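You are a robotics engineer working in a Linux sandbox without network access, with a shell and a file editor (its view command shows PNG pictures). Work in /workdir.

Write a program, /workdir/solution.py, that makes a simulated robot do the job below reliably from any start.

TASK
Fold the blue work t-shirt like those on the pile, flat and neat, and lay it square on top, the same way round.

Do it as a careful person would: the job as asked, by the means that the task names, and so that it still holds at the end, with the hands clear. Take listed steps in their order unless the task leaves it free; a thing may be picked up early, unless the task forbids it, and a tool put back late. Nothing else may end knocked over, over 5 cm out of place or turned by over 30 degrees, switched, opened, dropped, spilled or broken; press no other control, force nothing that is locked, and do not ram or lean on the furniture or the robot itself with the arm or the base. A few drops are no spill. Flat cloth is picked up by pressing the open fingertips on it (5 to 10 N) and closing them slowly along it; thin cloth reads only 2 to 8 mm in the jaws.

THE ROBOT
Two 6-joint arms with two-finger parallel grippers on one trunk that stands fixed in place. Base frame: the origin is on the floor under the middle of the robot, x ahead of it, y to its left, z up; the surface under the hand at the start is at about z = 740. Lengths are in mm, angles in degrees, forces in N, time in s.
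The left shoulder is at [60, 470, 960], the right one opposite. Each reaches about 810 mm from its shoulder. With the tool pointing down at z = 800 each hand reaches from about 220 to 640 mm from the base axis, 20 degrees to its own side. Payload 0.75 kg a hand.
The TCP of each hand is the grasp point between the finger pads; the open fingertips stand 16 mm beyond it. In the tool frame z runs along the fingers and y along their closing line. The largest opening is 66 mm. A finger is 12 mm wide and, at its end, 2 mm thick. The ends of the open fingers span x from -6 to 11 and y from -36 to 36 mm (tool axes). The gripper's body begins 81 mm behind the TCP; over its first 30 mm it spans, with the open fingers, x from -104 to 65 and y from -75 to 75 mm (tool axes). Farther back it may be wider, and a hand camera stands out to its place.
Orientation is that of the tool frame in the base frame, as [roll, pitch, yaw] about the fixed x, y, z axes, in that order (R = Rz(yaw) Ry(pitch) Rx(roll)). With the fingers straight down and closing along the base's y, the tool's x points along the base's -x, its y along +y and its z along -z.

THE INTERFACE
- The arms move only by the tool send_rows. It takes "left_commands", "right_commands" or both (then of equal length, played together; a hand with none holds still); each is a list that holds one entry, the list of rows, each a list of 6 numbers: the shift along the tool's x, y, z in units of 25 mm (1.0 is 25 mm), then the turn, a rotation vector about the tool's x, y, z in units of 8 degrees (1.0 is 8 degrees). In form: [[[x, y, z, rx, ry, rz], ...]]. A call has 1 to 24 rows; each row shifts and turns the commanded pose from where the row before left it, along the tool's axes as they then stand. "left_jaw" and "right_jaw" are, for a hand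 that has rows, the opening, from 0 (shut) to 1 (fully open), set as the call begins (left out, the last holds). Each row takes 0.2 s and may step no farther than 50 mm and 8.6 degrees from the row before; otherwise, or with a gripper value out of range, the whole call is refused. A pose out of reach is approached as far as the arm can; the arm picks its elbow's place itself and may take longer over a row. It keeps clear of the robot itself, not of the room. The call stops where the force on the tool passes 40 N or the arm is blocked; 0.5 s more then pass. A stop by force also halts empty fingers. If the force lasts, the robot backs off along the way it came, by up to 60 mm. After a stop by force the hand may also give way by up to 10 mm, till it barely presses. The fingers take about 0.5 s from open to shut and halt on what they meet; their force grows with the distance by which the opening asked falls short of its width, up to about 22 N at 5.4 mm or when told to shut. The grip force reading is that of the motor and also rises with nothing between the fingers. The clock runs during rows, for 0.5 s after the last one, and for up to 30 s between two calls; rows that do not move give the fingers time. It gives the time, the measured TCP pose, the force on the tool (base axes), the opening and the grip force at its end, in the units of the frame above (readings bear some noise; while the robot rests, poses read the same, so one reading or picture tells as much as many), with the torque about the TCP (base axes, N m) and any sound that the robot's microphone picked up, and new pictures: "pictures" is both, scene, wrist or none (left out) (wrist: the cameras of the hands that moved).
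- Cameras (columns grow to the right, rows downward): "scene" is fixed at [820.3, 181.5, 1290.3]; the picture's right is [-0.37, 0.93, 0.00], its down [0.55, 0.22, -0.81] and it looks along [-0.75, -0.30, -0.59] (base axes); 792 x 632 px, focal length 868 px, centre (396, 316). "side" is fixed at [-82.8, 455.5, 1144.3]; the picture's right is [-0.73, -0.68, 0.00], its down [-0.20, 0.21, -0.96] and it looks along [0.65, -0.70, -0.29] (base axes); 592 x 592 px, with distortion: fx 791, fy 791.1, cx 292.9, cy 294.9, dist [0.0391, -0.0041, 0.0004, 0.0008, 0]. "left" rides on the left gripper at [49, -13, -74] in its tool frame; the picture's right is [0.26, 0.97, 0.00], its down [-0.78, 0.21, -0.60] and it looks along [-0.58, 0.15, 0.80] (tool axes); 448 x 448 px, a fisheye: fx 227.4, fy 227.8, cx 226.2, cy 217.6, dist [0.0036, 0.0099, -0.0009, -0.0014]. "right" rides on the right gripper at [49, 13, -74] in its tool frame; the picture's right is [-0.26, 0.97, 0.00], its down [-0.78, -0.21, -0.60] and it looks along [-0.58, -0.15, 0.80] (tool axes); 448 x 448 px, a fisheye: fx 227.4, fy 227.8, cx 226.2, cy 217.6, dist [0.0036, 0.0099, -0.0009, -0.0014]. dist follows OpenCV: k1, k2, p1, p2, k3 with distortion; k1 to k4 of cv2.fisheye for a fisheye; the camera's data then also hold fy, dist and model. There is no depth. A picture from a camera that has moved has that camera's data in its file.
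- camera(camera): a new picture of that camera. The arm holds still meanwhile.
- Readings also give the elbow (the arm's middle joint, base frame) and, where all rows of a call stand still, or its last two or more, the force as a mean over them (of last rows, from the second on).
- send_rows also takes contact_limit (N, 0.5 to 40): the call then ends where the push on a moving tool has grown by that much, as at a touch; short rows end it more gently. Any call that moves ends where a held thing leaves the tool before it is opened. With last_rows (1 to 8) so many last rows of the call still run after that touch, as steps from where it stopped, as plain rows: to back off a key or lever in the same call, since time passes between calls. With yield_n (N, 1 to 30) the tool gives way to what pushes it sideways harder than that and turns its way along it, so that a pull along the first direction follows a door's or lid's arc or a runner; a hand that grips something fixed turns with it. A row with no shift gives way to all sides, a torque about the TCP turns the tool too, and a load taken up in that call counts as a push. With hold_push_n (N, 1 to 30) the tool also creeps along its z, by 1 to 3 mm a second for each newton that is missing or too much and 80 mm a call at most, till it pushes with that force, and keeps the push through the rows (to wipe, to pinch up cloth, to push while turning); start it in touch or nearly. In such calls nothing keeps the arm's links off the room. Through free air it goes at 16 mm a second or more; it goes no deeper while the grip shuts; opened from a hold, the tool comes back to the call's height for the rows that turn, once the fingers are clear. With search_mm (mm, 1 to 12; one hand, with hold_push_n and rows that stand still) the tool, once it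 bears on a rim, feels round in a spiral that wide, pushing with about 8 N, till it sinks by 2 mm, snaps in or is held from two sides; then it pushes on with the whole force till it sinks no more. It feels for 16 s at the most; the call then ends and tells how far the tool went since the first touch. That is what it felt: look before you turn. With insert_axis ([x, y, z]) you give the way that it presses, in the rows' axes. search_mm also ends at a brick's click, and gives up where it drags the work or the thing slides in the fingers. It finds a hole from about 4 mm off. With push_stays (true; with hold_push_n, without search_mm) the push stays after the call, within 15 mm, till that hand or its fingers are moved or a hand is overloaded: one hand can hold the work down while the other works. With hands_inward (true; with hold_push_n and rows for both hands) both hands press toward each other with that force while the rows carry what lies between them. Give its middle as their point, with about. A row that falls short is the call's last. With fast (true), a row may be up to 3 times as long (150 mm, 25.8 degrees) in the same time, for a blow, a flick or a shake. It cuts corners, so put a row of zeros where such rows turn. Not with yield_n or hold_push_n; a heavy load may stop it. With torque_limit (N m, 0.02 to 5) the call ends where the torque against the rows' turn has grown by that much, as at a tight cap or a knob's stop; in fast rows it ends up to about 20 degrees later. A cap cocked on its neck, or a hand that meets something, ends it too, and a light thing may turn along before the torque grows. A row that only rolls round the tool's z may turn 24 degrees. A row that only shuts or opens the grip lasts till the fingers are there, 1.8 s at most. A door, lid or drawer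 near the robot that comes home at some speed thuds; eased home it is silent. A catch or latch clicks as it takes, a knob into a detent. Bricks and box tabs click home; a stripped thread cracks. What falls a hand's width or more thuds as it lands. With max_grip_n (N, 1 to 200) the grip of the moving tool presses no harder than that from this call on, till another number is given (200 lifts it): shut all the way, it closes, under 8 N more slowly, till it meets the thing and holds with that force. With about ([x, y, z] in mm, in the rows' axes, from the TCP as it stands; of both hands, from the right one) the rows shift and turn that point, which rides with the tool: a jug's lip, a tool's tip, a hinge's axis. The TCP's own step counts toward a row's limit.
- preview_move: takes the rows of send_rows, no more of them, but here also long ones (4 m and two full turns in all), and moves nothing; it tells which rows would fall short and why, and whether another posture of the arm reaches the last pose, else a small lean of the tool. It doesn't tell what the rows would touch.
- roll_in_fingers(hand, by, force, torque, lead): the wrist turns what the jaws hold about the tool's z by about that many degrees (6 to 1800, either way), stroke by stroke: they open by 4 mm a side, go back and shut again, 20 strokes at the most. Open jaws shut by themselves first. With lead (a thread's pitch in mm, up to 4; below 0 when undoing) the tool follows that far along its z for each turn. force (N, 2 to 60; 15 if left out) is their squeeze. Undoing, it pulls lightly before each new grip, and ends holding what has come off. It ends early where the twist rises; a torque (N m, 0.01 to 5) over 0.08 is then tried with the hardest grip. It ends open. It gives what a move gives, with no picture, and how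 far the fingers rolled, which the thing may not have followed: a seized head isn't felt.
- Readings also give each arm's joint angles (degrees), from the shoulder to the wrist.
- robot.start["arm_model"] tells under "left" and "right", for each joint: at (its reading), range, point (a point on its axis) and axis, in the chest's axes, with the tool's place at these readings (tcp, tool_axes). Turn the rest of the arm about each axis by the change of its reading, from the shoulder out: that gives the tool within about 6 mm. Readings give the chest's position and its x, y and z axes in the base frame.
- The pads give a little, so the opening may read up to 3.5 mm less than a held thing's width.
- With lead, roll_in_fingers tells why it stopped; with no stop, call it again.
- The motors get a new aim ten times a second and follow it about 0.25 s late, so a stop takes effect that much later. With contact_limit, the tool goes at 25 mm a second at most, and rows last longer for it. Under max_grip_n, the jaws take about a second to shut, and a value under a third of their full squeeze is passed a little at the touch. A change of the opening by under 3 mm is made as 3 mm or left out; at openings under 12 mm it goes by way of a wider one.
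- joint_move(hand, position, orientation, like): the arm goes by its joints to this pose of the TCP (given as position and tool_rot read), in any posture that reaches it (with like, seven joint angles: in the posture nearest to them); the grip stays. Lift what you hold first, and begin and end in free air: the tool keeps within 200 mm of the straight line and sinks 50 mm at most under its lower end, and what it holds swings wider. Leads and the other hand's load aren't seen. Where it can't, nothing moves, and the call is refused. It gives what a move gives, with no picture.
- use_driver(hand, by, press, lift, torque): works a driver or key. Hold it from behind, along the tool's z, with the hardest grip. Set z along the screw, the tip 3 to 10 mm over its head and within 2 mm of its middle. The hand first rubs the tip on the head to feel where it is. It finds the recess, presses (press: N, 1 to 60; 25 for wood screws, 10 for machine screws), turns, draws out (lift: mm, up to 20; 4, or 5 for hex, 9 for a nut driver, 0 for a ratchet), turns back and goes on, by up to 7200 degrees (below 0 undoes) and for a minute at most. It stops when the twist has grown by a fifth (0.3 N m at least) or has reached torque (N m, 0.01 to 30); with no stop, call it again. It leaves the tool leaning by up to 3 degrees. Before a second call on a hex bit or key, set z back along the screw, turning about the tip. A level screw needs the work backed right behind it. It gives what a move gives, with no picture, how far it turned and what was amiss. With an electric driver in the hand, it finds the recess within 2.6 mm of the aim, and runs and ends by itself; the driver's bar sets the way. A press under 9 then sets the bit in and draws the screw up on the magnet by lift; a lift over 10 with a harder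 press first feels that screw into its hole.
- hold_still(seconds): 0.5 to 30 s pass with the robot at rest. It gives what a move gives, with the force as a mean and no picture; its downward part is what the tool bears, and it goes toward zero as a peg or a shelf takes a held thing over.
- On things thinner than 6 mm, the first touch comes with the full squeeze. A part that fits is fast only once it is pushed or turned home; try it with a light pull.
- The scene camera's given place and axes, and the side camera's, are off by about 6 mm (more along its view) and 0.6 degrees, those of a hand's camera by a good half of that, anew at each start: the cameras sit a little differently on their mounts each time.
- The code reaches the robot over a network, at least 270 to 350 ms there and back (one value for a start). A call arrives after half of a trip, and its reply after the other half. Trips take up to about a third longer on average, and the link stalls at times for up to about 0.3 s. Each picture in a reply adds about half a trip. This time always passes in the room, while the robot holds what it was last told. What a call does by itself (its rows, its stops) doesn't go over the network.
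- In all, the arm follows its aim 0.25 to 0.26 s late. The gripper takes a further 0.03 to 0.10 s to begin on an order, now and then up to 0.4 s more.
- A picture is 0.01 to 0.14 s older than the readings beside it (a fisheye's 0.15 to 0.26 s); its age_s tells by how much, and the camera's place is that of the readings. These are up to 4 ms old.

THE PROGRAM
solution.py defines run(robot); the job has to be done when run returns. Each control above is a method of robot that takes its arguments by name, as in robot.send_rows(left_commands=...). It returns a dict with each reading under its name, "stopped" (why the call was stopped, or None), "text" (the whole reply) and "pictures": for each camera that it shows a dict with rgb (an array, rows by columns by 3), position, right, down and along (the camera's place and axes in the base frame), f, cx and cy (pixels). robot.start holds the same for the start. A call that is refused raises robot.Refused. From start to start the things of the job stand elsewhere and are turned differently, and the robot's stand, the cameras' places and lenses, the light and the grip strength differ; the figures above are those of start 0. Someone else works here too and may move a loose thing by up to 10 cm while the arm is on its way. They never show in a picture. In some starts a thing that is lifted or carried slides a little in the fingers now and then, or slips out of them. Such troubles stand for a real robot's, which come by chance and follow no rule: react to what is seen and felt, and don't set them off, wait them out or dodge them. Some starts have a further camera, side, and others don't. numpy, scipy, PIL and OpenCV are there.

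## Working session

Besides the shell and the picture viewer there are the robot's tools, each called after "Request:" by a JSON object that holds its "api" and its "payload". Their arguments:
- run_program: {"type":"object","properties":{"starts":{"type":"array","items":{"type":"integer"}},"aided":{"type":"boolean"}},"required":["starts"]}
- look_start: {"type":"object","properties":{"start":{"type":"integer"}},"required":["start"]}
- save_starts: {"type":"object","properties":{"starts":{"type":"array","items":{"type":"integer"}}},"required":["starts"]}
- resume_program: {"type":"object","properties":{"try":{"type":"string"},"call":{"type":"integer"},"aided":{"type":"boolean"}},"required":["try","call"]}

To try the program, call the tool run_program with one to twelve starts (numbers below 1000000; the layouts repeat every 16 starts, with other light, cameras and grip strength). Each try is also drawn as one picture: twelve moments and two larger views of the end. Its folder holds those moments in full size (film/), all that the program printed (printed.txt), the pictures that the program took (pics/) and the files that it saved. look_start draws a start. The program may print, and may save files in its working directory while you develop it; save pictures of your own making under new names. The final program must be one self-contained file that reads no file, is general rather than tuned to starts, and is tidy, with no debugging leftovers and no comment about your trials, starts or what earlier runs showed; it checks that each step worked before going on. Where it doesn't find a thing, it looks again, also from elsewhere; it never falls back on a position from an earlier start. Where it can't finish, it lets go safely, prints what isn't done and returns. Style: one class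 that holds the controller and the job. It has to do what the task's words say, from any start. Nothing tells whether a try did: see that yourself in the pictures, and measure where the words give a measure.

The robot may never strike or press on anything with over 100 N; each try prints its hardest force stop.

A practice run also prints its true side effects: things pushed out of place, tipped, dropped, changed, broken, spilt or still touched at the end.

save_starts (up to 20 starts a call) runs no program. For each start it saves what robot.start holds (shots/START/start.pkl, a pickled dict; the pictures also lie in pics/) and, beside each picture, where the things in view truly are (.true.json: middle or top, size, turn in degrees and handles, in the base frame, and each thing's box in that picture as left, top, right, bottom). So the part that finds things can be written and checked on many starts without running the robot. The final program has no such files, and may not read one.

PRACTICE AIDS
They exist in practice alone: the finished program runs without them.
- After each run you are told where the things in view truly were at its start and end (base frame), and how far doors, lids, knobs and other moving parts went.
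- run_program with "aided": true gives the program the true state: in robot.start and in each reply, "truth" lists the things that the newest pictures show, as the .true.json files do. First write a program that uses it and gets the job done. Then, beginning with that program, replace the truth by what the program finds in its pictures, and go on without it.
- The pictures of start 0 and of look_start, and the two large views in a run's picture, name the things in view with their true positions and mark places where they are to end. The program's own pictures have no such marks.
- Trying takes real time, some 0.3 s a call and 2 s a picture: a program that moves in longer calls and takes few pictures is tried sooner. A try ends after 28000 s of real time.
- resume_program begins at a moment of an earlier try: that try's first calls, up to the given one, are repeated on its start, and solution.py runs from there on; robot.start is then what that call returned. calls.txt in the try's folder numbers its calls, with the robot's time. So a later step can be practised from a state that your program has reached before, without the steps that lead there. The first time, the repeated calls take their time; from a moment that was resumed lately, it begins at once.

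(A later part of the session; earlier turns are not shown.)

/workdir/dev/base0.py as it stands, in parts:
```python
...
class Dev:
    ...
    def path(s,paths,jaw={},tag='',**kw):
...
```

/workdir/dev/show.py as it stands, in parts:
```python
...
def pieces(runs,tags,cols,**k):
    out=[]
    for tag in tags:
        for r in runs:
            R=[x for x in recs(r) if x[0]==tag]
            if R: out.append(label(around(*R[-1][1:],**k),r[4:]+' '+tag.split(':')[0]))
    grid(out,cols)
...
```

```bash
cd /workdir; cat dev/job.py
```

```text
    # ---- looking

    def eye_pose(self, hand, xy, yaw):
        """A pose whose camera has a clear view of the table around this point."""
        out = bearing(lifted(xy, 0) - self.shoulder[hand])
        for lean in range(0, 60, 2):
            axes = tool_axes(yaw, lean, out)
            tip = lifted(xy, CLOTH) - 390 * axes[:, 2]
            if self.reachable(hand, tip, axes):
                break
        return tip, axes

    def look(self, poses):
        self.move(poses, hold=2, jaw=1.0, pictures="wrist")
        return self.views()

    def look_down(self, places, yaws=(0, 65)):
        if self.goal[next(iter(places))][1][1, 1] < 0.8:
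            yaws = yaws[::-1]
        return [view for yaw in yaws for view in self.look(
            {hand: self.eye_pose(hand, xy, -SIDE[hand] * yaw) for hand, xy in places.items()})]

    def find(self, name, places, near, height, doubt=3, radius=265, without=None, views=()):
        """Measures the garment near the given point, looking from elsewhere until it shows."""
        views = list(views)
        for shift, yaws in (((0, 0), (0, 65)), ((-60, 90), (30, -25)), ((60, -90), (50, -10))):
            if places:
                views += self.look_down({hand: np.add(xy, shift) for hand, xy in places.items()}, yaws)
            marks = [p for p in self.prints(views, height, doubt) if np.linalg.norm(p[:2] - near) < 220]
            if marks:
                piece = self.piece_at(views, min(marks, key=lambda p: np.linalg.norm(p[:2] - near)), radius, without)
                if piece:
                    piece.views = views
                    return piece
        raise Unfinished(f"I can't make out the {name}")

    def find_folded(self, name, middle, height, **options):
        hand = "left" if middle[1] > 0 else "right"
        return self.find(name, {hand: middle}, middle, height, **options)

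    def survey(self):
        """Finds the shirt and the pile, and learns the arms' and cameras' errors from the pictures."""
        views = self.views()
        for x, y, z, yaw, lean in ((380, 230, 1090, 0, -8), (500, 200, 980, 45, 10), (380, 250, 920, 75, 0),
                                   (560, 230, 920, -10, 15), (440, 450, 1110, 0, 0)):
            views += self.look({h: (np.array([x, SIDE[h] * y - 30, z]), tool_axes(-SIDE[h] * yaw, lean)) for h in HANDS})
        for x, y in ((400, 330), (560, 560), (330, 620), (None, None)):
            marks = sorted(self.prints(views, TABLE + 20, 10), key=lambda p: abs(p[1]))
            if len(marks) >= 2:
                break
            if x is None:
                raise Unfinished("I can't find both the shirt and the pile")
            views += self.look_down({hand: (x, SIDE[hand] * y) for hand in HANDS})
        shirt, pile = marks[0][:2], marks[1][:2]
        way, apart = unit(shirt - pile), np.linalg.norm(shirt - pile)
        self.calibrate(views, lambda xy: np.abs((xy - pile) @ way - (apart + 460) / 2) < (apart + 140) / 2)
        self.pile = self.find_folded("pile", pile, TABLE + 30, doubt=20, views=views)
        return self.find("shirt", None, shirt, CLOTH, radius=620, without=self.pile, views=views)

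    # ---- handling cloth

    def pinch(self, spots, yaw, surface=CLOTH, leans=(0,)):
        """Presses the open fingertips on the cloth at these spots and closes them."""
        hands, drift = list(spots), {hand: 0.0 for hand in spots}

        def over(height):
            return {h: (poses[h][0] + UP * (self.level[h] + rim[h] + height) - drift[h], poses[h][1]) for h in hands}

        for lean in leans:
            poses = {hand: self.pinch_pose(hand, spots[hand], yaw, surface, lean) for hand in hands}
            if all(poses.values()):
                rim = {hand: 8.5 * abs(axes[2, 0]) for hand, (_, axes) in poses.items()}
                if self.is_clear(over(80), over(-14)):
                    break
        else:
            raise Unfinished("the shirt lies out of reach")
        self.note("lean", lean=lean, snap=False)
        self.move(over(80), jaw=1.0)
        for push in (8, 10, 12):
            self.move(over(26), jaw=1.0)
            drift = {h: (self.tip_pose(h)[0] - self.goal[h][0]) * [1, 1, 0] for h in poses}
            self.move(over(-4), step=14)
            for _ in range(3):
                lack = {h: np.clip((push - self.reading[h + "_wrist_force"][2]) / 1.2, 0, 5) for h in hands}
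                if max(lack.values()) < 1.2:
                    break
                self.move({h: (self.goal[h][0] - UP * lack[h], self.goal[h][1]) for h in hands})
            if surface == CLOTH:
                self.level.update({h: np.clip(self.tip_pose(h)[0][2] - rim[h] - CLOTH, -8, 8) for h in hands})
            self.move(self.shifted(hands, 0), hold=1, jaw=0, max_grip_n=GRIP)
            for hand in hands:
                self.goal[hand] = lifted(self.goal[hand][0] + drift[hand], surface), self.goal[hand][1]
            hands = [hand for hand in hands if not self.holds(hand)]
            if not hands:
                return
            self.move(over(25))
        raise Unfinished("the fingers don't catch the cloth")

    def holds(self, hand):
        return 1.3 < self.reading[hand + "_gripper_width"] < 25

    def carry(self, legs, step):
        if not self.move(*legs, step=step) or not all(self.holds(hand) for hand in legs[0]):
            raise Unfinished("the cloth slipped or the arms were stopped: " + str(self.reading["stopped"]))

    def release(self, hands, away, opening=0.3):
        away = lifted(away, 0)
        self.move(self.shifted(hands, 0), jaw=opening)
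        self.move(self.shifted(hands, 8 * away + 10 * UP), self.shifted(hands, 12 * away + 70 * UP), step=25)

    def rest_pose(self, hand):
        return np.array([380.0, 380.0 * SIDE[hand], 1080.0]), tool_axes()

    # ---- the steps of the job

    def find_halved(self, middle):
        places = {"left": middle} if middle[1] > 150 else {"left": middle + [0, 130], "right": middle - [0, 130]}
        return self.by_collar(self.find("halved shirt", places, middle, CLOTH + 8, radius=480, without=self.pile))

    def fold_across(self, shirt):
        """Hangs the shirt by its waist and lays it down with the hem half under the collar half."""
        line = self.pile.low - self.V["fold"]
        seam = self.extent(shirt, 1, line - 40, line + 40)[0]
        near, far = ("right", "left") if self.spot(shirt, line, 0)[1] > self.V["swap"] else HANDS
        spots = {near: self.spot(shirt, line, seam + self.V["near_in"]), far: self.spot(shirt, line, self.V["far_at"])}
        self.pinch(spots, shirt.angle - 90, leans=(self.V["lean"], 0))
        grips = dict(self.goal)
        span = np.linalg.norm(spots[far] - spots[near]) + self.V["slack"]
        hang, start = shirt.high - line - 22, spots[near][1]
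        top = 250 if near == "right" else self.V["top"]

        def held(y, high):
            return {near: self.pitched(near, np.array([FRONT, y, CLOTH + high]), grips[near][1], 0),
                    far: (np.array([FRONT + span, y, CLOTH + high]), grips[far][1])}

        self.carry([self.shifted(HANDS, 40 * UP), held(start + 25, 110), held(top - 70, hang + 20), held(top, hang + 28)], 30)
        self.note("hung")
        self.carry([held(top - 15, hang - 15), held(top - hang + 25, 45), held(top - hang - self.V["drag"], 16)], 24)
        self.note("laid")
        self.release(HANDS, (0, -1))
        return self.find_halved(np.array([FRONT + 170, top - hang + 150]))

    def park(self, shirt):
        """Draws the halved shirt aside by its neck, to leave room for the pile between the arms."""
        shift = np.array([self.V["park_x"] - shirt.mark[0], self.V["park_y"] - shirt.mark[1] - shirt.low])
        self.move({"right": self.rest_pose("right")})
        self.pinch({"left": self.spot(shirt, self.V["neck"], self.V["neck_side"])}, shirt.angle - 90, CLOTH + 3)
        end = lifted(shift - [0, self.V["gather"]], self.level["left"])
        self.carry([self.shifted(["left"], s) for s in (22 * UP, end + 22 * UP, end)], 25)
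        self.note("drawn")
        self.release(["left"], (0, 0), opening=self.V["spread"])
        return self.find_halved(shirt.mark + shift)

    def fold_sides(self, shirt, pile):
        """Hangs the halved shirt by one fold line and lays it on the pile so that both sides end underneath."""
        line = -pile.width / 2 + self.V["line"]
        low = self.extent(shirt, 0, line - 10, line + 40)[0]
        spots = {"left": self.spot(shirt, shirt.high - self.V["shoulder"], line), "right": self.spot(shirt, low + 25, line)}
        self.pinch(spots, shirt.angle, CLOTH + 3, leans=(25, 17, 9))
        grips = dict(self.goal)
        span = np.linalg.norm(spots["left"] - spots["right"]) + self.V["taut"]
        up = (pile.low + pile.high - span - self.V["shoulder"]) / 2 + 15 + self.V["dup"]
        surface = pile.top + 8

        def held(start, angle, height):
            tips = {"right": start, "left": start + span * heading(angle)}
            return {h: self.pitched(h, lifted(tips[h], height + self.level[h]),
                                    turn(UP, angle - shirt.angle) @ grips[h][1], angle) for h in HANDS}

        def above(right, height):
            return held(self.spot(pile, up, right), pile.angle, surface + height)

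        near, far, turn_at = pile.sides[0] + self.V["dnear"], pile.sides[1] + self.V["dx"], pile.width + self.V["dz"]
        self.carry([held(spots["right"] + [15, 0], shirt.angle, CLOTH + 70),
                    held(spots["right"] + [15, -40], shirt.angle - 10, CLOTH + 330),
                    held(spots["right"] + [0, -90], (shirt.angle + pile.angle) / 2, CLOTH + 500),
                    above(far - 210, turn_at + 205)], 32)
        self.note("hung")
        self.carry([above(far - 190, turn_at + 175), above(far - 95, turn_at + 90), above(far, turn_at)], 22)
        self.note("turning")
        self.carry([above(far - 110, turn_at - 110), above(near + 55, 42), above(near + 25, 18)], 22)
        self.note("laid")
        self.release(HANDS, -pile.right)
        return self.find_folded("folded shirt", pile.mark, pile.top + 22, doubt=8)

    def push_pile(self, pile, middle, angle):
        """Pushes the pile by one side along a bend toward this place, and returns where it should then be.

        A push ends early where the bend changes, the arm's reach ends, or the place is near enough for a last look.
        """
        way = middle - pile.middle
        side = 90 * np.sign(way @ heading(angle + 90))
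        length = np.linalg.norm(way)
        askew = (bearing(way) - pile.angle - side + 180) % 360 - 180
        last_turn = np.clip(angle - pile.angle, -BEND * length, BEND * length)
        bow = np.clip(6 * askew - 3 * last_turn, abs(last_turn) - BEND * length, BEND * length - abs(last_turn))
        shares = np.linspace(0, 1, int(length / self.V["pstep"]) + 2)
        facings = pile.angle + side + last_turn * shares + bow * shares * (1 - shares)
        levers = self.V["c"] ** 2 * np.radians(last_turn + bow * (1 - 2 * shares)) / length
        track = np.vstack([[0, 0], np.cumsum(heading((facings[1:] + facings[:-1]) / 2).T, 0)])
        track = pile.middle + track * (way @ heading(angle + side)) / (track[-1] @ heading(angle + side))
        count = np.sum((np.abs(levers - levers[0]) < 50) & ((length < 250) | (length * (1 - shares) > 130)))
        count = max(count, min(len(track), 7))
        lever = levers[:count].mean()

        def pose(hand, i, back=0.0, height=0.0):
            tip = track[i] - (pile.width / 2 + self.V["touch"] + back) * heading(facings[i]) + lever * heading(facings[i] - 90)
            return lifted(tip, TABLE + 13 + self.level[hand] + height), tool_axes(facings[i], self.V["plean"], facings[i])

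        def strain(hand, i, back=0.0):
            return self.limits(hand, *self.motor_pose(hand, *pose(hand, i, back)))[0]

        hand = min(HANDS, key=lambda h: max(strain(h, 0, 28), strain(h, min(5, count - 1))))
        other = HANDS[hand == "left"]
        last = max(i for i in range(count) if i == 0 or strain(hand, i) < 25)
        self.move({hand: pose(hand, 0, 28, 130), other: self.rest_pose(other)}, jaw=1.0)
        self.move({hand: pose(hand, 0, 28)}, step=30)
        self.follow({hand: [pose(hand, 0, 14)] + [pose(hand, i) for i in range(last + 1)]}, hold=1)
        self.move({hand: pose(hand, last, 30, 5)}, {hand: pose(hand, last, 45, 130)}, step=30)
        self.note("pushed", snap=False, hand=hand, last=(last, len(track)), lever=round(lever), bow=round(bow / 4), expect=track[last], angle=round(facings[last] - side, 1))
        return track[last]

    def find_again(self, pile, near, without=None):
        """The pile at its present place, with the outline that it is known to have around its print."""
        seen = self.find_folded("pile", near, pile.top, without=without)
        pile = SimpleNamespace(**vars(pile) | dict(mark=seen.mark, angle=seen.angle, up=seen.up, right=seen.right))
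        pile.middle = self.spot(pile, (pile.low + pile.high) / 2, pile.sides.mean())
        return pile

    def slide_pile(self, pile, middle, angle, slack, without=None):
        for _ in range(7):
            if abs(middle[1] - pile.middle[1]) < slack:
                break
            pile = self.find_again(pile, self.push_pile(pile, middle, angle), without)
        return pile

    def work(self):
        shirt = self.fold_across(self.survey())
        home = self.pile
        shirt = self.park(shirt)
        edge = self.spot(shirt, shirt.low, 0)[1]
        self.pile = self.slide_pile(home, np.array([self.V["pile_x"], min(edge - 165, -20)]), 0.0, 7, shirt)
        shirt = self.find_halved(shirt.mark)
        folded = self.fold_sides(shirt, self.pile)
        self.finish(folded, home)

    def finish(self, folded, home):
        offset = np.array([self.pile.up, self.pile.right]) @ (self.pile.mark - folded.mark)
        stack = SimpleNamespace(**vars(self.pile) | dict(
            top=folded.top, low=self.pile.low + offset[0], high=self.pile.high + offset[0], sides=self.pile.sides + offset[1]))
        self.slide_pile(stack, home.middle, home.angle, 12)
        self.move({hand: self.rest_pose(hand) for hand in HANDS})
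```

```bash
cd /workdir; cat dev/show.py dev/fake.py; ls runs | tail -12; grep -a "^FOUND" runs/016_start7/log.txt | cut -c1-200
```

```text
import sys; sys.path.insert(0,'/workdir/dev')
from sheet import *
def around(V,T,half=(230,230),res=1.4,z=None):
    p=T['piece']; m=p['middle']; z=z or (p['top']+max(742,p['top']-16))/2
    return mosaic([v for v in V if v[0] in('left','right')],res=res,box=(m[0]-half[0],m[0]+half[0],m[1]-half[1],m[1]+half[1]),z=z)
def pieces(runs,tags,cols,**k):
    out=[]
    for tag in tags:
        for r in runs:
            R=[x for x in recs(r) if x[0]==tag]
            if R: out.append(label(around(*R[-1][1:],**k),r[4:]+' '+tag.split(':')[0]))
    grid(out,cols)
def snaps(runs,tags,cols,cam='scene',scale=.55):
    out=[]
    for r in runs:
        for t,V,T in recs(r):
            if t.startswith('snap') and any(x in t for x in tags) and V[0][0]==cam: out.append(label(cv2.resize(V[0][1]['rgb'],None,fx=scale,fy=scale,interpolation=cv2.INTER_AREA),r[4:]+t[4:]))
    grid(out,cols)
# kinematics-only stand-in with drawn pictures, to catch coding errors and poses out of reach
import sys,pickle,json,os,numpy as np,cv2
from scipy.spatial.transform import Rotation as Rot
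PILE={0:(441,-531,-89),1:(465,-625,-88),2:(450,-526,-87),4:(513,-540,-90),5:(516,-625,-90),6:(456,-632,-91),12:(551,-494,-88),13:(440,-437,-90),10:(433,-478,-89)}
def hd(a): return np.array([np.cos(np.radians(a)),np.sin(np.radians(a))])
class Fake:
    class Refused(Exception): pass
    def __init__(s,n):
        s.start=pickle.load(open(f'/workdir/shots/{n}/start.pkl','rb')); oy=json.load(open(f'/workdir/shots/{n}/pics/000_right.true.json'))['things'][0]['centre'][1]
        s.st=dict(s.start); s.P={h:(np.array(s.st[h+'_position']),Rot.from_euler('xyz',s.st[h+'_tool_rot'],degrees=True).as_matrix()) for h in ('left','right')}; s.n=0
        s.rel={h:(s.P[h][1].T@(np.array(c['position'])-s.P[h][0]),s.P[h][1].T@np.array([c['right'],c['down'],c['along']]).T,c) for h,c in s.start['pictures'].items() if h in s.P}
        x,y,a=PILE.get(n,(480,oy-540,-89))
        s.shirt=dict(mark=np.array([447,oy+115.]),a=90,low=-480,sides=(-205,185),z=742); s.pile=dict(mark=np.array([x-25.,y]),a=a+90,low=-155,sides=(-143,143),z=774)
        s.start=dict(s.start,pictures={h:s.draw(h) for h in s.P}); s.st=dict(s.start)
    def draw(s,h):
        t,A,c=s.rel[h]; p,R=s.P[h]; o=p+R@t; A=R@A
        v,u=np.indices((448,448)); a=(u-c['cx'])/c['f']; b=(v-c['cy'])/c['fy']; r=np.hypot(a,b)+1e-9; th=r
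        for _ in range(3): th=r/np.polyval([*c['dist'][::-1],1],th**2)
        d=np.dstack([np.sin(th)*a/r,np.sin(th)*b/r,np.cos(th)])@A.T; im=np.zeros((448,448,3),'u1')+np.uint8([205,190,172])
        for q in sorted((s.shirt,s.pile),key=lambda q:q['z']):
            xy=o[:2]+d[...,:2]*((q['z']-o[2])/np.minimum(d[...,2],-1e-3))[...,None]-q['mark']; U=xy@hd(q['a']); W=xy@hd(q['a']-90)
            im[(U>q['low'])&(U<207-np.abs(np.abs(W)-70)*.3)&(W>q['sides'][0])&(W<q['sides'][1])]=(90,125,170)
            if q.get('sleeve'): im[(W>0)&(W<315)&(U>-60)&(U<79+(315-W)*.6)&(U<190)]=(90,125,170)
            if not q.get('down'): im[(U>-27)&(np.abs(W)<(54-U)*.58)]=(235,210,95)
        return dict(c,rgb=im,position=o.tolist(),right=A[:,0].tolist(),down=A[:,1].tolist(),along=A[:,2].tolist())
    def send_rows(s,**k):
        s.st=dict(s.st,pictures={}); s.n+=1
        for h in s.P:
            if h+'_commands' not in k: continue
            p,R=s.P[h]; rows=k[h+'_commands'][0]; assert 1<=len(rows)<=24
            for r in rows:
                assert np.linalg.norm(r[:3])<=2 and np.linalg.norm(r[3:])*8<=8.6,r
                p=p+R@r[:3]*25; R=R@Rot.from_rotvec(np.radians(r[3:])*8).as_matrix()
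            s.P[h]=p,R; s.st[h+'_position']=p.tolist(); s.st[h+'_tool_rot']=Rot.from_matrix(R).as_euler('xyz',degrees=True).tolist(); s.st[h+'_wrist_force']=[0,0,8]
            if h+'_jaw' in k: s.st[h+'_gripper_width']=max(3,66*k[h+'_jaw'])
            if k.get('pictures'): s.st['pictures'][h]=s.draw(h)
        s.st['text']=''; s.st['clock']+=len(rows)*.2+.85
        return s.st
    def camera(s,camera): return dict(pictures={camera:None})
    def preview_move(s,**k): return dict(text='every row is in reach')
def hook(C,f):
    def wrap(name,fn):
        old=getattr(C,name)
        def new(s,*a,**k):
            r=old(s,*a,**k); fn(s,r,*a,**k); return r
        setattr(C,name,new)
    def released(s,r,*a,**k):
        who=s.stack_names(); p=min((s.goal[h][0] for h in ('left','right')),key=lambda p:p[0])
        if 'fold_across' in who: f.shirt.update(mark=np.array([p[0]+160,p[1]+135]),low=-150,sides=(-203,241),z=748)
        if 'park' in who: f.shirt['mark']=s.goal['left'][0][:2]+[10,-105]
        if 'fold_sides' in who: f.shirt.update(mark=f.pile['mark'].copy(),a=f.pile['a'],sides=(-141,141),z=795); f.on=True
    def pushed(s,r,*a,**k):
        for q in (f.pile,f.shirt)[:1+f.on]: q.update(a=s.last_note['angle']); q['mark']=r-25*hd(q['a'])
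    f.on=False
    wrap('note',lambda s,r,tag,**k: setattr(s,'last_note',k))
    wrap('release',released); wrap('push_pile',pushed)
if __name__=='__main__':
    src=open('/workdir/solution.py').read(); os.makedirs('/workdir/tmp/f',exist_ok=True); os.chdir('/workdir/tmp/f')
    for n in sys.argv[1:]:
        g={}; exec(compile(src,'solution.py','exec'),g); f=Fake(int(n)); hook(g['Dev'],f); g['run'](f); print('calls',f.n,'clock',round(f.st['clock']))
015_start13
015_start4
015_start7
015_start8
016_start0
016_start1
016_start12
016_start13
016_start4
016_start5
016_start7
016_start8
FOUND survey:pile mark=[ 442.1 -577.9] top=774.1 ang=-1.0 tri=0.9 low=-152 high=201 sides=[-139.6  136.8] L=353 W=276 mid=[ 466.6 -576.9] cpu=0.6
FOUND survey:shirt mark=[446.1  75. ] top=742.2 ang=89.4 tri=89.2 low=-481 high=210 sides=[-204.   185.3] L=692 W=389 mid=[435.4 -60.4] cpu=0.5
FOUND fold_across:halved shirt mark=[416.3 -95.1] top=747.5 ang=93.6 tri=94.0 low=-159 high=206 sides=[-200.3  242.3] L=365 W=443 mid=[435.8 -70.4] cpu=0.5
FOUND park:halved shirt mark=[400.3 296.6] top=750.1 ang=82.8 tri=86.4 low=-166 high=175 sides=[-186.5  232.9] L=341 W=419 mid=[423.9 298.5] cpu=0.3
FOUND slide_pile:pile mark=[ 389.1 -174.5] top=773.9 ang=10.0 tri=9.8 low=-154 high=200 sides=[-135.5  136. ] L=354 W=271 mid=[ 411.4 -170.8] cpu=0.3
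FOUND slide_pile:pile mark=[378.9 -31.1] top=773.8 ang=-0.2 tri=0.8 low=-152 high=198 sides=[-137.4  135.5] L=351 W=273 mid=[401.8 -30.3] cpu=0.3
FOUND :halved shirt mark=[400.3 297. ] top=750.1 ang=85.8 tri=86.5 low=-166 high=172 sides=[-189.9  233.2] L=338 W=423 mid=[422.1 298.5] cpu=0.2
FOUND fold_sides:folded shirt mark=[412.5 -33.1] top=795.7 ang=-0.6 tri=12.7 low=-182 high=180 sides=[-155.6  130.2] L=362 W=286 mid=[411.5 -20.3] cpu=0.3
FOUND finish/slide_pile:pile mark=[ 443.6 -199.4] top=795.7 ang=11.6 tri=23.9 low=-179 high=184 sides=[-160.6  125.3] L=362 W=286 mid=[ 442.4 -181.6] cpu=0.3
FOUND finish/slide_pile:pile mark=[ 486.5 -431.4] top=795.7 ang=8.2 tri=20.1 low=-177 high=183 sides=[-158.8  121.4] L=361 W=280 mid=[ 486.9 -412.5] cpu=0.3
FOUND finish/slide_pile:pile mark=[ 483.3 -513.7] top=795.7 ang=-2.6 tri=8.0 low=-175 high=184 sides=[-157.6  121.2] L=359 W=279 mid=[ 488.5 -495.7] cpu=0.3
FOUND finish/slide_pile:pile mark=[ 485.9 -565. ] top=795.7 ang=1.6 tri=13.0 low=-176 high=185 sides=[-158.1  121.8] L=361 W=280 mid=[ 489.7 -546.7] cpu=0.3
FOUND finish/slide_pile:pile mark=[ 482.7 -572.4] top=795.7 ang=0.4 tri=11.1 low=-176 high=184 sides=[-158.4  120.5] L=360 W=279 mid=[ 486.5 -553.4] cpu=0.3
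```

```bash
cd /workdir; python3 -c "
import sys; sys.path.insert(0,'dev')
from show import *
pieces(['016_start%d'%n for n in (4,7,13,8)],['fold_across:halved shirt','park:halved shirt'],4,half=(330,300),res=1.7)
"
```

```text
(no output)
```

View /workdir/tmp/o.jpg

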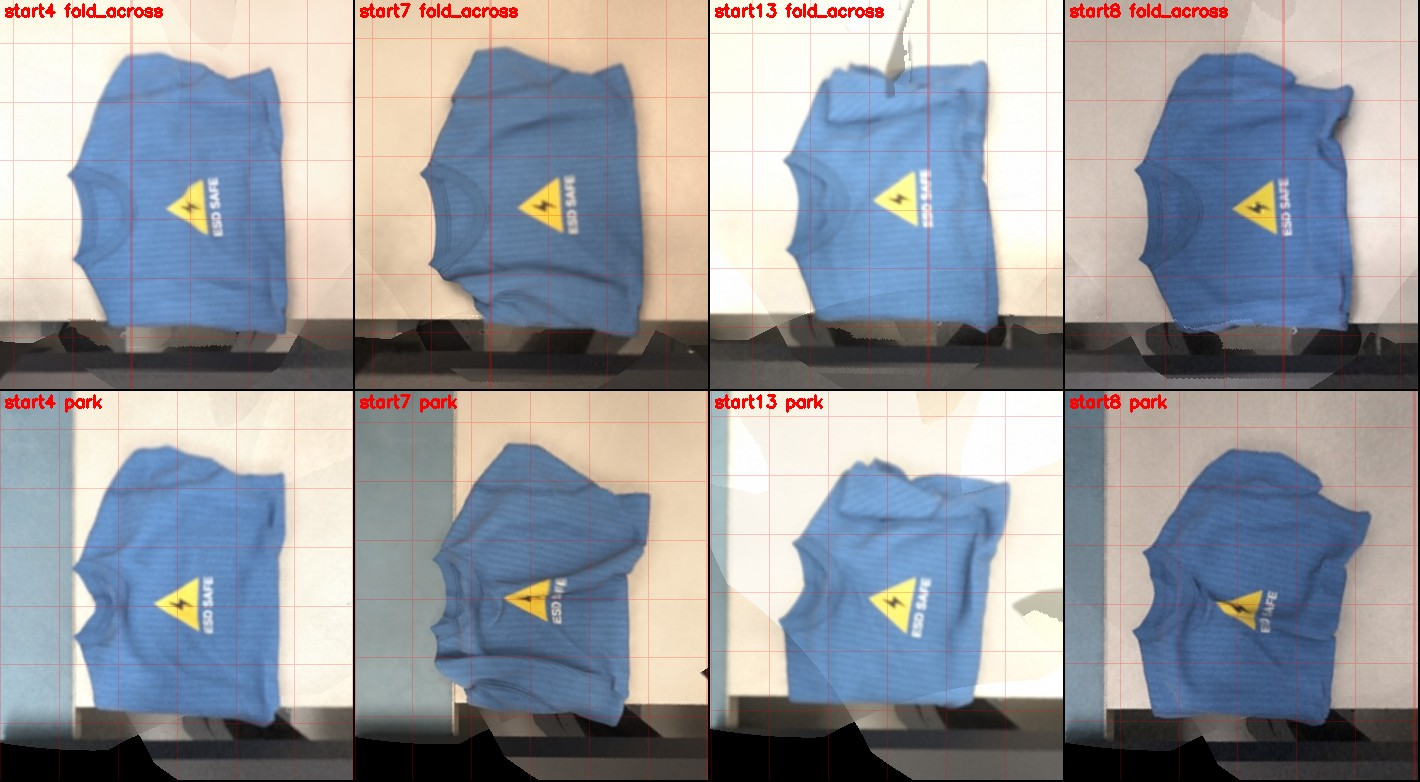

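```bash
cd /workdir; for n in 7 4 12; do echo "== $n"; grep -a "^STATE" runs/016_start$n/log.txt | tail -1 | grep -o "'level': {[^}]*}"; grep -a -E "push_pile" runs/016_start$n/log.txt | grep -a -v "lean=0" | awk '{ $1=""; print }' | sed -E 's/ w=.*q=/ q=/; s/ +/ /g' | awk '{ if ($0 ~ /tip=\[ ?[-0-9.]+ +[-0-9.]+ +7[3-6]/) print }' | cut -c1-150 | head -24; done
```

```text
== 7
'level': {'left': 0.10066571395532264, 'right': -1.3032046077504447}
 #42 t=96.4 r tip=[ 472. -744.2 750.5] err=[ 2.5 5. -1.2] lean=19 F=[ 0.8 -1.3 3. ] q=[ 51. 68. 13. 74. -136.]
 #44 t=104.0 r tip=[ 440.6 -315.6 747.2] err=[-0.2 -0.2 -4.5] lean=19 F=[ 6.1 0.8 -3.9] q=[ 32. 108. 26. 43. -107.]
 #49 t=118.0 r tip=[ 427.4 -340.1 755.7] err=[4.2 1.9 4. ] lean=18 F=[ 2. -0.3 2.6] q=[ 28. 113. 26. 42. -113.]
 #50 t=121.2 r tip=[ 388.5 -178.1 754.6] err=[ 3.6 -1.1 2.9] lean=18 F=[-5.1 -3.8 2.9] q=[ 30. 109. 26. 33. -79.]
 #79 t=188.5 l tip=[399.8 147.5 747.8] err=[ 0.8 5. -5.3] lean=17 F=[ 0.9 -0.6 2.4] q=[ 35. 101. 27. 36. -74.]
 #80 t=191.8 l tip=[405.5 0.6 741.9] err=[0. 0. 0.] lean=17 F=[ 7.7 -10.4 -0.3] q=[ 51. 69. 15. 47. -39.] stopped in row 13 (left hand): the force on 
 #85 t=207.3 r tip=[402.4 -27.3 744. ] err=[-6.4 0.1 -7.7] lean=15 F=[ -6.6 -10.7 2.9] q=[ 65. 41. -15. 83. 138.]
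 #86 t=211.8 r tip=[ 451.3 -262.8 742.4] err=[-14.3 26.8 -9.3] lean=17 F=[ 3.3 11.4 3.4] q=[ 42. 89. -19. 60. 127.]
 #91 t=227.7 r tip=[ 485.8 -249.4 744.7] err=[-3.7 4.3 -7. ] lean=17 F=[0.9 0.8 2.6] q=[ 47. 78. -19. 65. 123.]
 #92 t=230.3 r tip=[ 513.6 -335. 742.8] err=[-11.5 41.7 -8.9] lean=17 F=[ 3.4 13. 9. ] q=[ 45. 81. -20. 62. 120.]
 #97 t=246.9 r tip=[ 471.6 -333.7 745.9] err=[-4. 4. -5.8] lean=17 F=[0.4 0.4 2.3] q=[ 40. 92. -20. 59. 127.]
 #98 t=249.3 r tip=[ 462.8 -401.2 742.7] err=[-2.6 31.5 -8.9] lean=17 F=[ 5.6 11. 6.3] q=[ 35. 103. -24. 50. 119.]
 #103 t=265.8 r tip=[ 505.5 -382.1 743.8] err=[-5.7 6.6 -7.9] lean=17 F=[ 1.6 -0.1 2.3] q=[ 41. 89. -22. 58. 117.]
 #104 t=267.6 r tip=[ 510.9 -399.6 742.6] err=[-7.7 34. -9.1] lean=16 F=[-5. 3.4 2.5] q=[ 41. 90. -22. 56. 114.]
== 4
'level': {'left': -4.520654198460647, 'right': -1.5416690323396551}
 #42 t=92.9 r tip=[ 533.8 -703.5 750.8] err=[ 1.9 3.4 -0.7] lean=19 F=[ 0.6 -1.5 2.2] q=[ 57. 56. 12. 80. -128.]
 #43 t=98.2 r tip=[ 507.3 -370.9 743.7] err=[-1.4 0.1 -7.7] lean=19 F=[ 8.8 -0.1 -4.2] q=[ 42. 89. 17. 59. -119.]
 #48 t=112.8 r tip=[ 475.3 -408.3 756.1] err=[4.1 3. 4.6] lean=18 F=[-0.2 0.1 2.1] q=[ 35. 100. 17. 56. -125.]
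 #49 t=116.8 r tip=[ 379.6 -181.2 754.4] err=[ 0.5 -0.5 2.9] lean=18 F=[-3.7 -3.2 2.8] q=[ 30. 111. 24. 35. -79.]
 #78 t=186.6 l tip=[390.8 133.9 756.9] err=[ 2.8 -4.5 8.4] lean=18 F=[ 1.7 -0.7 3. ] q=[ 34. 101. 23. 39. -68.]
 #79 t=190.7 l tip=[385.3 -98.4 750.3] err=[4.4 2.7 1.8] lean=19 F=[-7.9 14.1 3.1] q=[ 65. 40. 2. 60. -12.]
 #84 t=205.1 r tip=[411.2 -64.1 755.4] err=[4. 2.5 4. ] lean=18 F=[1.6 3.3 1.2] q=[ 60. 50. -19. 84. 130.]
 #85 t=208.8 r tip=[ 470.6 -250.2 743.9] err=[-1.9 4.5 -7.6] lean=18 F=[ 6.8 7.1 -4.3] q=[ 44. 84. -23. 63. 121.]
 #90 t=224.9 r tip=[ 495.7 -224.8 757.3] err=[4.6 3. 5.8] lean=18 F=[1.2 1.8 2.2] q=[ 48. 72. -22. 70. 122.]
 #91 t=228.1 r tip=[ 543. -384.8 749.6] err=[-1.1 5.6 -1.9] lean=18 F=[-7.2 -2.2 0.4] q=[ 46. 78. -23. 65. 116.]
== 12
'level': {'left': -0.728692845617843, 'right': -2.6768265072362283}
 #41 t=92.4 r tip=[ 588.1 -664.3 749.8] err=[ 1.2 5.1 -0.6] lean=18 F=[-0.6 -0.3 3. ] q=[ 64. 41. 20. 84. -128.]
 #42 t=96.6 r tip=[ 573.4 -411. 740.4] err=[ -0.3 -3.3 -10. ] lean=19 F=[13.6 -0.8 -3.5] q=[ 54. 63. 21. 73. -127.]
 #47 t=111.2 r tip=[ 555.8 -448.1 755.6] err=[3.8 3.8 5.2] lean=18 F=[ 1.6 -0.8 2.6] q=[ 48. 72. 21. 70. -132.]
 #48 t=114.2 r tip=[ 480.5 -310.9 744.7] err=[-0.6 2.2 -5.6] lean=18 F=[ 9.2 0.7 -3.5] q=[ 39. 93. 26. 54. -118.]
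 #53 t=128.9 r tip=[ 468.2 -346.4 755.5] err=[4.2 1.3 5.1] lean=18 F=[0.9 0. 1.7] q=[ 35. 99. 26. 53. -124.]
 #54 t=131.9 r tip=[ 376.2 -201.4 746.6] err=[ 0.1 -2. -3.7] lean=18 F=[ 4.7 3.1 -3.7] q=[ 30. 113. 34. 34. -92.]
 #59 t=145.8 r tip=[ 352.2 -227.4 755.6] err=[1.6 3.1 5.3] lean=18 F=[1.7 0.8 2.4] q=[ 24. 122. 37. 32. -98.]
 #60 t=147.4 r tip=[ 334.1 -182.3 752.9] err=[-3. 0.4 2.6] lean=18 F=[-3.6 -3.9 1.8] q=[ 25. 120. 36. 29. -86.]
 #86 t=211.4 l tip=[369.5 138.2 754.8] err=[-0.4 -0.2 2.5] lean=19 F=[0.2 0. 2.8] q=[ 31. 108. 27. 31. -72.]
 #87 t=215.6 l tip=[ 373.8 -108.3 751.8] err=[ 5. 3.4 -0.5] lean=20 F=[-6.3 13.1 3.5] q=[64. 41. 2. 54. -5.]
 #92 t=229.7 r tip=[408.8 -76. 756. ] err=[3.7 2.5 5.6] lean=18 F=[0.9 1.5 2.7] q=[ 54. 60. -14. 76. 118.]
 #93 t=232.8 r tip=[ 488.4 -209.2 741. ] err=[-1. 4.9 -9.3] lean=18 F=[ 8.3 6.6 -4.7] q=[ 50. 72. -15. 67. 112.]
 #98 t=248.4 r tip=[ 506.7 -184.3 758.5] err=[5.7 6.2 8.2] lean=18 F=[1.9 0.9 3.4] q=[ 53. 62. -15. 72. 111.]
 #99 t=251.6 r tip=[ 583.3 -343.3 750.8] err=[3.6 7.1 0.4] lean=17 F=[2.2 1.9 0.7] q=[ 55. 59. -14. 74. 109.]
 #104 t=268.3 r tip=[ 573. -677.4 748.2] err=[-0.9 8. -2.1] lean=19 F=[-9. 4.3 2.5] q=[ 64. 42. 20. 85. -128.]
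 #105 t=270.0 r tip=[ 566.8 -660.8 733.8] err=[ -7.7 -18.9 -16.5] lean=18 F=[ 18. -14.7 -6.4] q=[ 61. 51. 20. 79. -127.]
 #110 t=284.1 r tip=[ 578.6 -679.9 746.8] err=[ 1.6 5.4 -3.5] lean=18 F=[-4.8 2.3 1.9] q=[ 64. 42. 20. 84. -128.]
 #111 t=285.8 r tip=[ 571.7 -656. 736.7] err=[ -6.5 -14.2 -13.6] lean=19 F=[ 9.1 -10.7 -1.1] q=[ 62. 49. 20. 80. -126.]
 #116 t=300.2 r tip=[ 582.4 -680.5 751.4] err=[5. 4.7 1.1] lean=18 F=[ 1.7 -0.7 1.4] q=[ 65. 40. 20. 85. -128.]
 #117 t=301.8 r tip=[ 573.1 -652.9 738.1] err=[ -5.5 -11.2 -12.2] lean=19 F=[ 12.7 -10.5 -2.1] q=[ 62. 48. 20. 81. -125.]
 #122 t=316.0 r tip=[ 579.6 -680.5 750.9] err=[1.4 4.3 0.6] lean=18 F=[-1.4 1.6 1.7] q=[ 64. 40. 20. 85. -128.]
 #123 t=317.7 r tip=[ 573.5 -654.5 737.3] err=[ -5.8 -12.8 -13. ] lean=19 F=[ 6.7 -8.3 -1.3] q=[ 62. 48. 20. 81. -125.]
```

```bash
cd /workdir; grep -a -v -E "^(TRUTH|STATE|cal)" runs/016_start7/log.txt | grep -a -v "stops so far" | sed -E 's/ +/ /g' | awk '/:halved shirt mark=\[400.3 297/{p=1} p' | cut -c1-210 | head -52
```

```text
FOUND :halved shirt mark=[400.3 297. ] top=750.1 ang=85.8 tri=86.5 low=-166 high=172 sides=[-189.9 233.2] L=338 W=423 mid=[422.1 298.5] cpu=0.2
NOTE collar {'tips': [array([167.3, -62.7]), array([170.9, 54.8])]}
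NOTE lean {'lean': 25}
fold_sides/pinch #57 t=140.3 l tip=[275.1 374. 831.6] err=[ 2.4 -4.8 2.9] lean=24 F=[ 0.9 -0.4 2.3] w=66.0 g=0.1 q=[ 3. 136. -20. 58. 140.] 
fold_sides/pinch #57 t=140.3 r tip=[260.7 157.6 827.1] err=[ 4. -3. -0.2] lean=24 F=[ -3.7 -11.3 0.7] w=66.0 g=0.1 q=[ 55. 46. 4. 56. -19.] 
fold_sides/pinch #58 t=141.5 l tip=[276.3 371.7 776.3] err=[ 3.5 -7. 1.6] lean=24 F=[ 1.4 -0.8 2.6] w=66.0 g=0.1 q=[ 14. 137. -23. 48. 146.] 
fold_sides/pinch #58 t=141.5 r tip=[262.2 160.5 775.8] err=[ 5.5 -0. 2.5] lean=25 F=[-1.6 -5.4 2.2] w=66.0 g=0.0 q=[ 60. 47. 5. 50. -20.] 
 TEXT right hand out of reach, approached as far as the arm can: row 3 (row 3: the arm would meet the robot's body; short by 11.0 mm and 0.0 degrees)
fold_sides/pinch #59 t=143.0 l tip=[273.6 377.6 749.6] err=[0. 0. 0.] lean=24 F=[ 1.8 -3.4 13.2] w=66.0 g=0.1 q=[ 19. 138. -27. 42. 150.] 
fold_sides/pinch #59 t=143.0 r tip=[260.2 162.5 758.3] err=[0. 0. 0.] lean=25 F=[0.6 2.3 3.2] w=66.0 g=0.1 q=[ 61. 48. 5. 47. -20.] 
 TEXT right hand out of reach, approached as far as the arm can: row 1 (row 1: the arm would meet the robot's body; short by 4.0 mm and 0.0 degrees)
fold_sides/pinch #60 t=144.0 l tip=[273.5 377.7 749.4] err=[0. 0. 0.] lean=24 F=[ 0.9 -3.5 14.7] w=65.9 g=0.1 q=[ 19. 138. -27. 42. 150.] 
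fold_sides/pinch #60 t=144.0 r tip=[260.1 162.4 757.9] err=[0. 0. 0.] lean=25 F=[1.2 1.5 2.3] w=66.0 g=0.0 q=[ 61. 48. 5. 47. -20.] 
 TEXT right hand out of reach, approached as far as the arm can: row 1 (row 1: the arm would meet the robot's body; short by 5.0 mm and 0.0 degrees)
fold_sides/pinch #61 t=145.1 l tip=[273.5 377.7 749.4] err=[0. 0. 0.] lean=24 F=[ 1. -2.8 14.8] w=65.9 g=0.2 q=[ 19. 138. -27. 42. 150.] 
fold_sides/pinch #61 t=145.1 r tip=[259.9 162.1 757.3] err=[0. 0. 0.] lean=25 F=[0.8 0.9 2.1] w=66.0 g=0.0 q=[ 61. 48. 5. 47. -20.] 
 TEXT right hand out of reach, approached as far as the arm can: row 1 (row 1: the arm would meet the robot's body; short by 5.0 mm and 0.0 degrees)
fold_sides/pinch #62 t=146.1 l tip=[273.5 377.8 749.4] err=[0. 0. 0.] lean=24 F=[ 0. -2.4 14. ] w=65.9 g=0.1 q=[ 19. 138. -27. 42. 150.] 
fold_sides/pinch #62 t=146.1 r tip=[259.8 162. 757. ] err=[0. 0. 0.] lean=25 F=[0.3 1. 2.8] w=66.0 g=0.1 q=[ 61. 48. 5. 47. -20.] 
fold_sides/pinch #63 t=152.1 l tip=[273.5 379.2 749.1] err=[ 0. 1.4 -0.3] lean=24 F=[ 1.2 -1.2 10.5] w=8.3 g=19.9 q=[ 19. 138. -28. 42. 150.] 
fold_sides/pinch #63 t=152.1 r tip=[258.1 161.5 753.6] err=[-1.7 -0.5 -3.4] lean=25 F=[-1.4 -5.9 1.3] w=3.6 g=2.4 q=[ 62. 48. 5. 47. -20.] 
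fold_sides #65 t=161.8 l tip=[ 484.3 47.3 1248.5] err=[ 1.2 0.5 -18.2] lean=64 F=[-8.6 4.4 -6.6] w=7.5 g=18.5 q=[17. 51. 34. 56. 44.] 
fold_sides #65 t=161.8 r tip=[ 257. 44.7 1261.5] err=[ 2.7 -2.9 -3.7] lean=54 F=[-1.7 -8.2 -7.5] w=2.1 g=23.1 q=[ 12. 49. -15. 67. 84.] 
NOTE hung {}
fold_sides #68 t=167.0 l tip=[ 482.4 -160.9 1038.8] err=[ 0.1 2.4 -22.9] lean=73 F=[-8.2 7.2 -0.2] w=7.5 g=18.8 q=[46. 48. 48. 19. 33.] 
fold_sides #68 t=167.0 r tip=[ 252.6 -160.8 1054.8] err=[-1. 1.6 -5.5] lean=25 F=[2.2 5.7 2.2] w=2.0 g=23.4 q=[ -5. 98. -26. 82. 73.] 
NOTE turning {}
fold_sides #71 t=172.8 l tip=[478.4 76.9 793.1] err=[-4.8 -6.2 -7.1] lean=24 F=[ 5.6 -10.2 5.5] w=7.8 g=18.9 q=[ 43. 75. -20. 47. 59.] 
fold_sides #71 t=172.8 r tip=[255.8 80.2 796.8] err=[ 1.3 -3.7 -2.1] lean=25 F=[ -0.9 -12.7 1.5] w=2.0 g=23.0 q=[ 55. 53. -29. 71. 87.] 
NOTE laid {}
fold_sides/release #74 t=175.0 l tip=[480.6 83.4 790.7] err=[-2.6 0.3 -9.5] lean=23 F=[ 2.9 -5.7 4.2] w=20.3 g=1.1 q=[ 43. 76. -20. 47. 59.] 
fold_sides/release #74 t=175.0 r tip=[254.4 81.9 796.5] err=[ 0. -2. -2.4] lean=25 F=[1.4 1.5 1.2] w=20.0 g=0.0 q=[ 55. 53. -29. 71. 87.] 
fold_sides/release #75 t=176.6 l tip=[480.7 105. 841.4] err=[ -2.5 9.8 -28.9] lean=22 F=[ 0.9 -0.4 -3.8] w=19.8 g=0.1 q=[ 37. 76. -18. 55. 54.] 
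fold_sides/release #75 t=176.6 r tip=[252.8 93.4 845.4] err=[ -1.7 -2.5 -23.4] lean=25 F=[ 0.5 2.7 -3.4] w=20.0 g=0.1 q=[ 56. 40. -27. 82. 82.] 
fold_sides/look #76 t=179.4 r tip=[ 340. -84.3 1115.1] err=[ 0.9 1.6 -10.9] lean=9 F=[-0.2 -1.7 -3.7] w=66.0 g=0.1 q=[ 22. 46. -2. 104. 53.] 
fold_sides/look #77 t=182.8 r tip=[ 341.9 -85.4 1114.4] err=[ 2.8 0.5 -11.7] lean=9 F=[ 7.5 10.2 6.4] w=66.0 g=0.1 q=[ 22. 46. -2. 104. -12.] 
FOUND fold_sides:folded shirt mark=[412.5 -33.1] top=795.7 ang=-0.6 tri=12.7 low=-182 high=180 sides=[-155.6 130.2] L=362 W=286 mid=[411.5 -20.3] cpu=0.3
slide_pile/push_pile #78 t=186.6 l tip=[398.5 147.9 864.3] err=[ -0.4 5.4 -18.8] lean=16 F=[ 6.4 -5. -2.1] w=66.0 g=0.1 q=[ 22. 96. 20. 54. -64.] 
slide_pile/push_pile #78 t=186.6 r tip=[ 381.2 -379. 1070.1] err=[ 1.2 1. -9.9] lean=2 F=[7. 1.9 3.9] w=66.0 g=0.0 q=[-3. 89. -2. 96. 14.] 
slide_pile/push_pile #79 t=188.5 l tip=[399.8 147.5 747.8] err=[ 0.8 5. -5.3] lean=17 F=[ 0.9 -0.6 2.4] w=66.0 g=0.0 q=[ 35. 101. 27. 36. -74.] 
slide_pile/push_pile #80 t=191.8 l tip=[405.5 0.6 741.9] err=[0. 0. 0.] lean=17 F=[ 7.7 -10.4 -0.3] w=66.0 g=0.1 q=[ 51. 69. 15. 47. -39.] stopped in row 13 (left hand): the force on the tool passed its limit a
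slide_pile/push_pile #81 t=194.2 l tip=[385.4 -42.8 866.7] err=[ -1.8 4.9 -16.4] lean=16 F=[ 1.6 -1.4 -5.1] w=66.0 g=0.1 q=[ 47. 52. 11. 68. -30.] 
NOTE pushed {'hand': 'left', 'last': (13, 36), 'lever': 5, 'bow': 11, 'expect': array([ 423.6, -233.4]), 'angle': np.float64(9.6)}
slide_pile/look #82 t=196.2 r tip=[ 423.5 -233.6 1121.7] err=[ -0.1 -0.2 -10.3] lean=1 F=[-7.5 -5.6 -6.7] w=66.0 g=0.0 q=[ 21. 45. -2. 115. 32.] 
slide_pile/look #83 t=199.5 r tip=[ 426.4 -233.7 1122.7] err=[ 2.8 -0.3 -9.3] lean=1 F=[3.1 1.7 4.7] w=66.0 g=0.2 q=[ 22. 44. -2. 116. -33.] 
FOUND finish/slide_pile:pile mark=[ 443.6 -199.4] top=795.7 ang=11.6 tri=23.9 low=-179 high=184 sides=[-160.6 125.3] L=362 W=286 mid=[ 442.4 -181.6] cpu=0.3
slide_pile/push_pile #84 t=205.2 r tip=[407. -26.5 877.9] err=[-1.8 0.9 -3.8] lean=13 F=[1.1 1.4 2.9] w=66.0 g=0.1 q=[ 51. 42. -15. 91. 136.] 
slide_pile/push_pile #84 t=205.2 l tip=[ 376. 383.5 1074.2] err=[-4. 3.5 -5.8] lean=2 F=[ 1.1 0. -3.5] w=66.0 g=0.0 q=[-4. 89. 4. 97. 12.] 
slide_pile/push_pile #85 t=207.3 r tip=[402.4 -27.3 744. ] err=[-6.4 0.1 -7.7] lean=15 F=[ -6.6 -10.7 2.9] w=66.0 g=0.0 q=[ 65. 41. -15. 83. 138.] 
slide_pile/push_pile #86 t=211.8 r tip=[ 451.3 -262.8 742.4] err=[-14.3 26.8 -9.3] lean=17 F=[ 3.3 11.4 3.4] w=65.8 g=0.1 q=[ 42. 89. -19. 60. 127.] 
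slide_pile/push_pile #87 t=214.0 r tip=[ 456.8 -246.6 858.5] err=[ -6.2 -1.9 -23.2] lean=19 F=[ 1.4 0.1 -3.1] w=66.0 g=0.0 q=[ 34. 78. -17. 81. 125.] 
NOTE pushed {'hand': 'right', 'last': (15, 25), 'lever': -10, 'bow': -1, 'expect': array([ 464. , -434.1]), 'angle': np.float64(3.2)}
```

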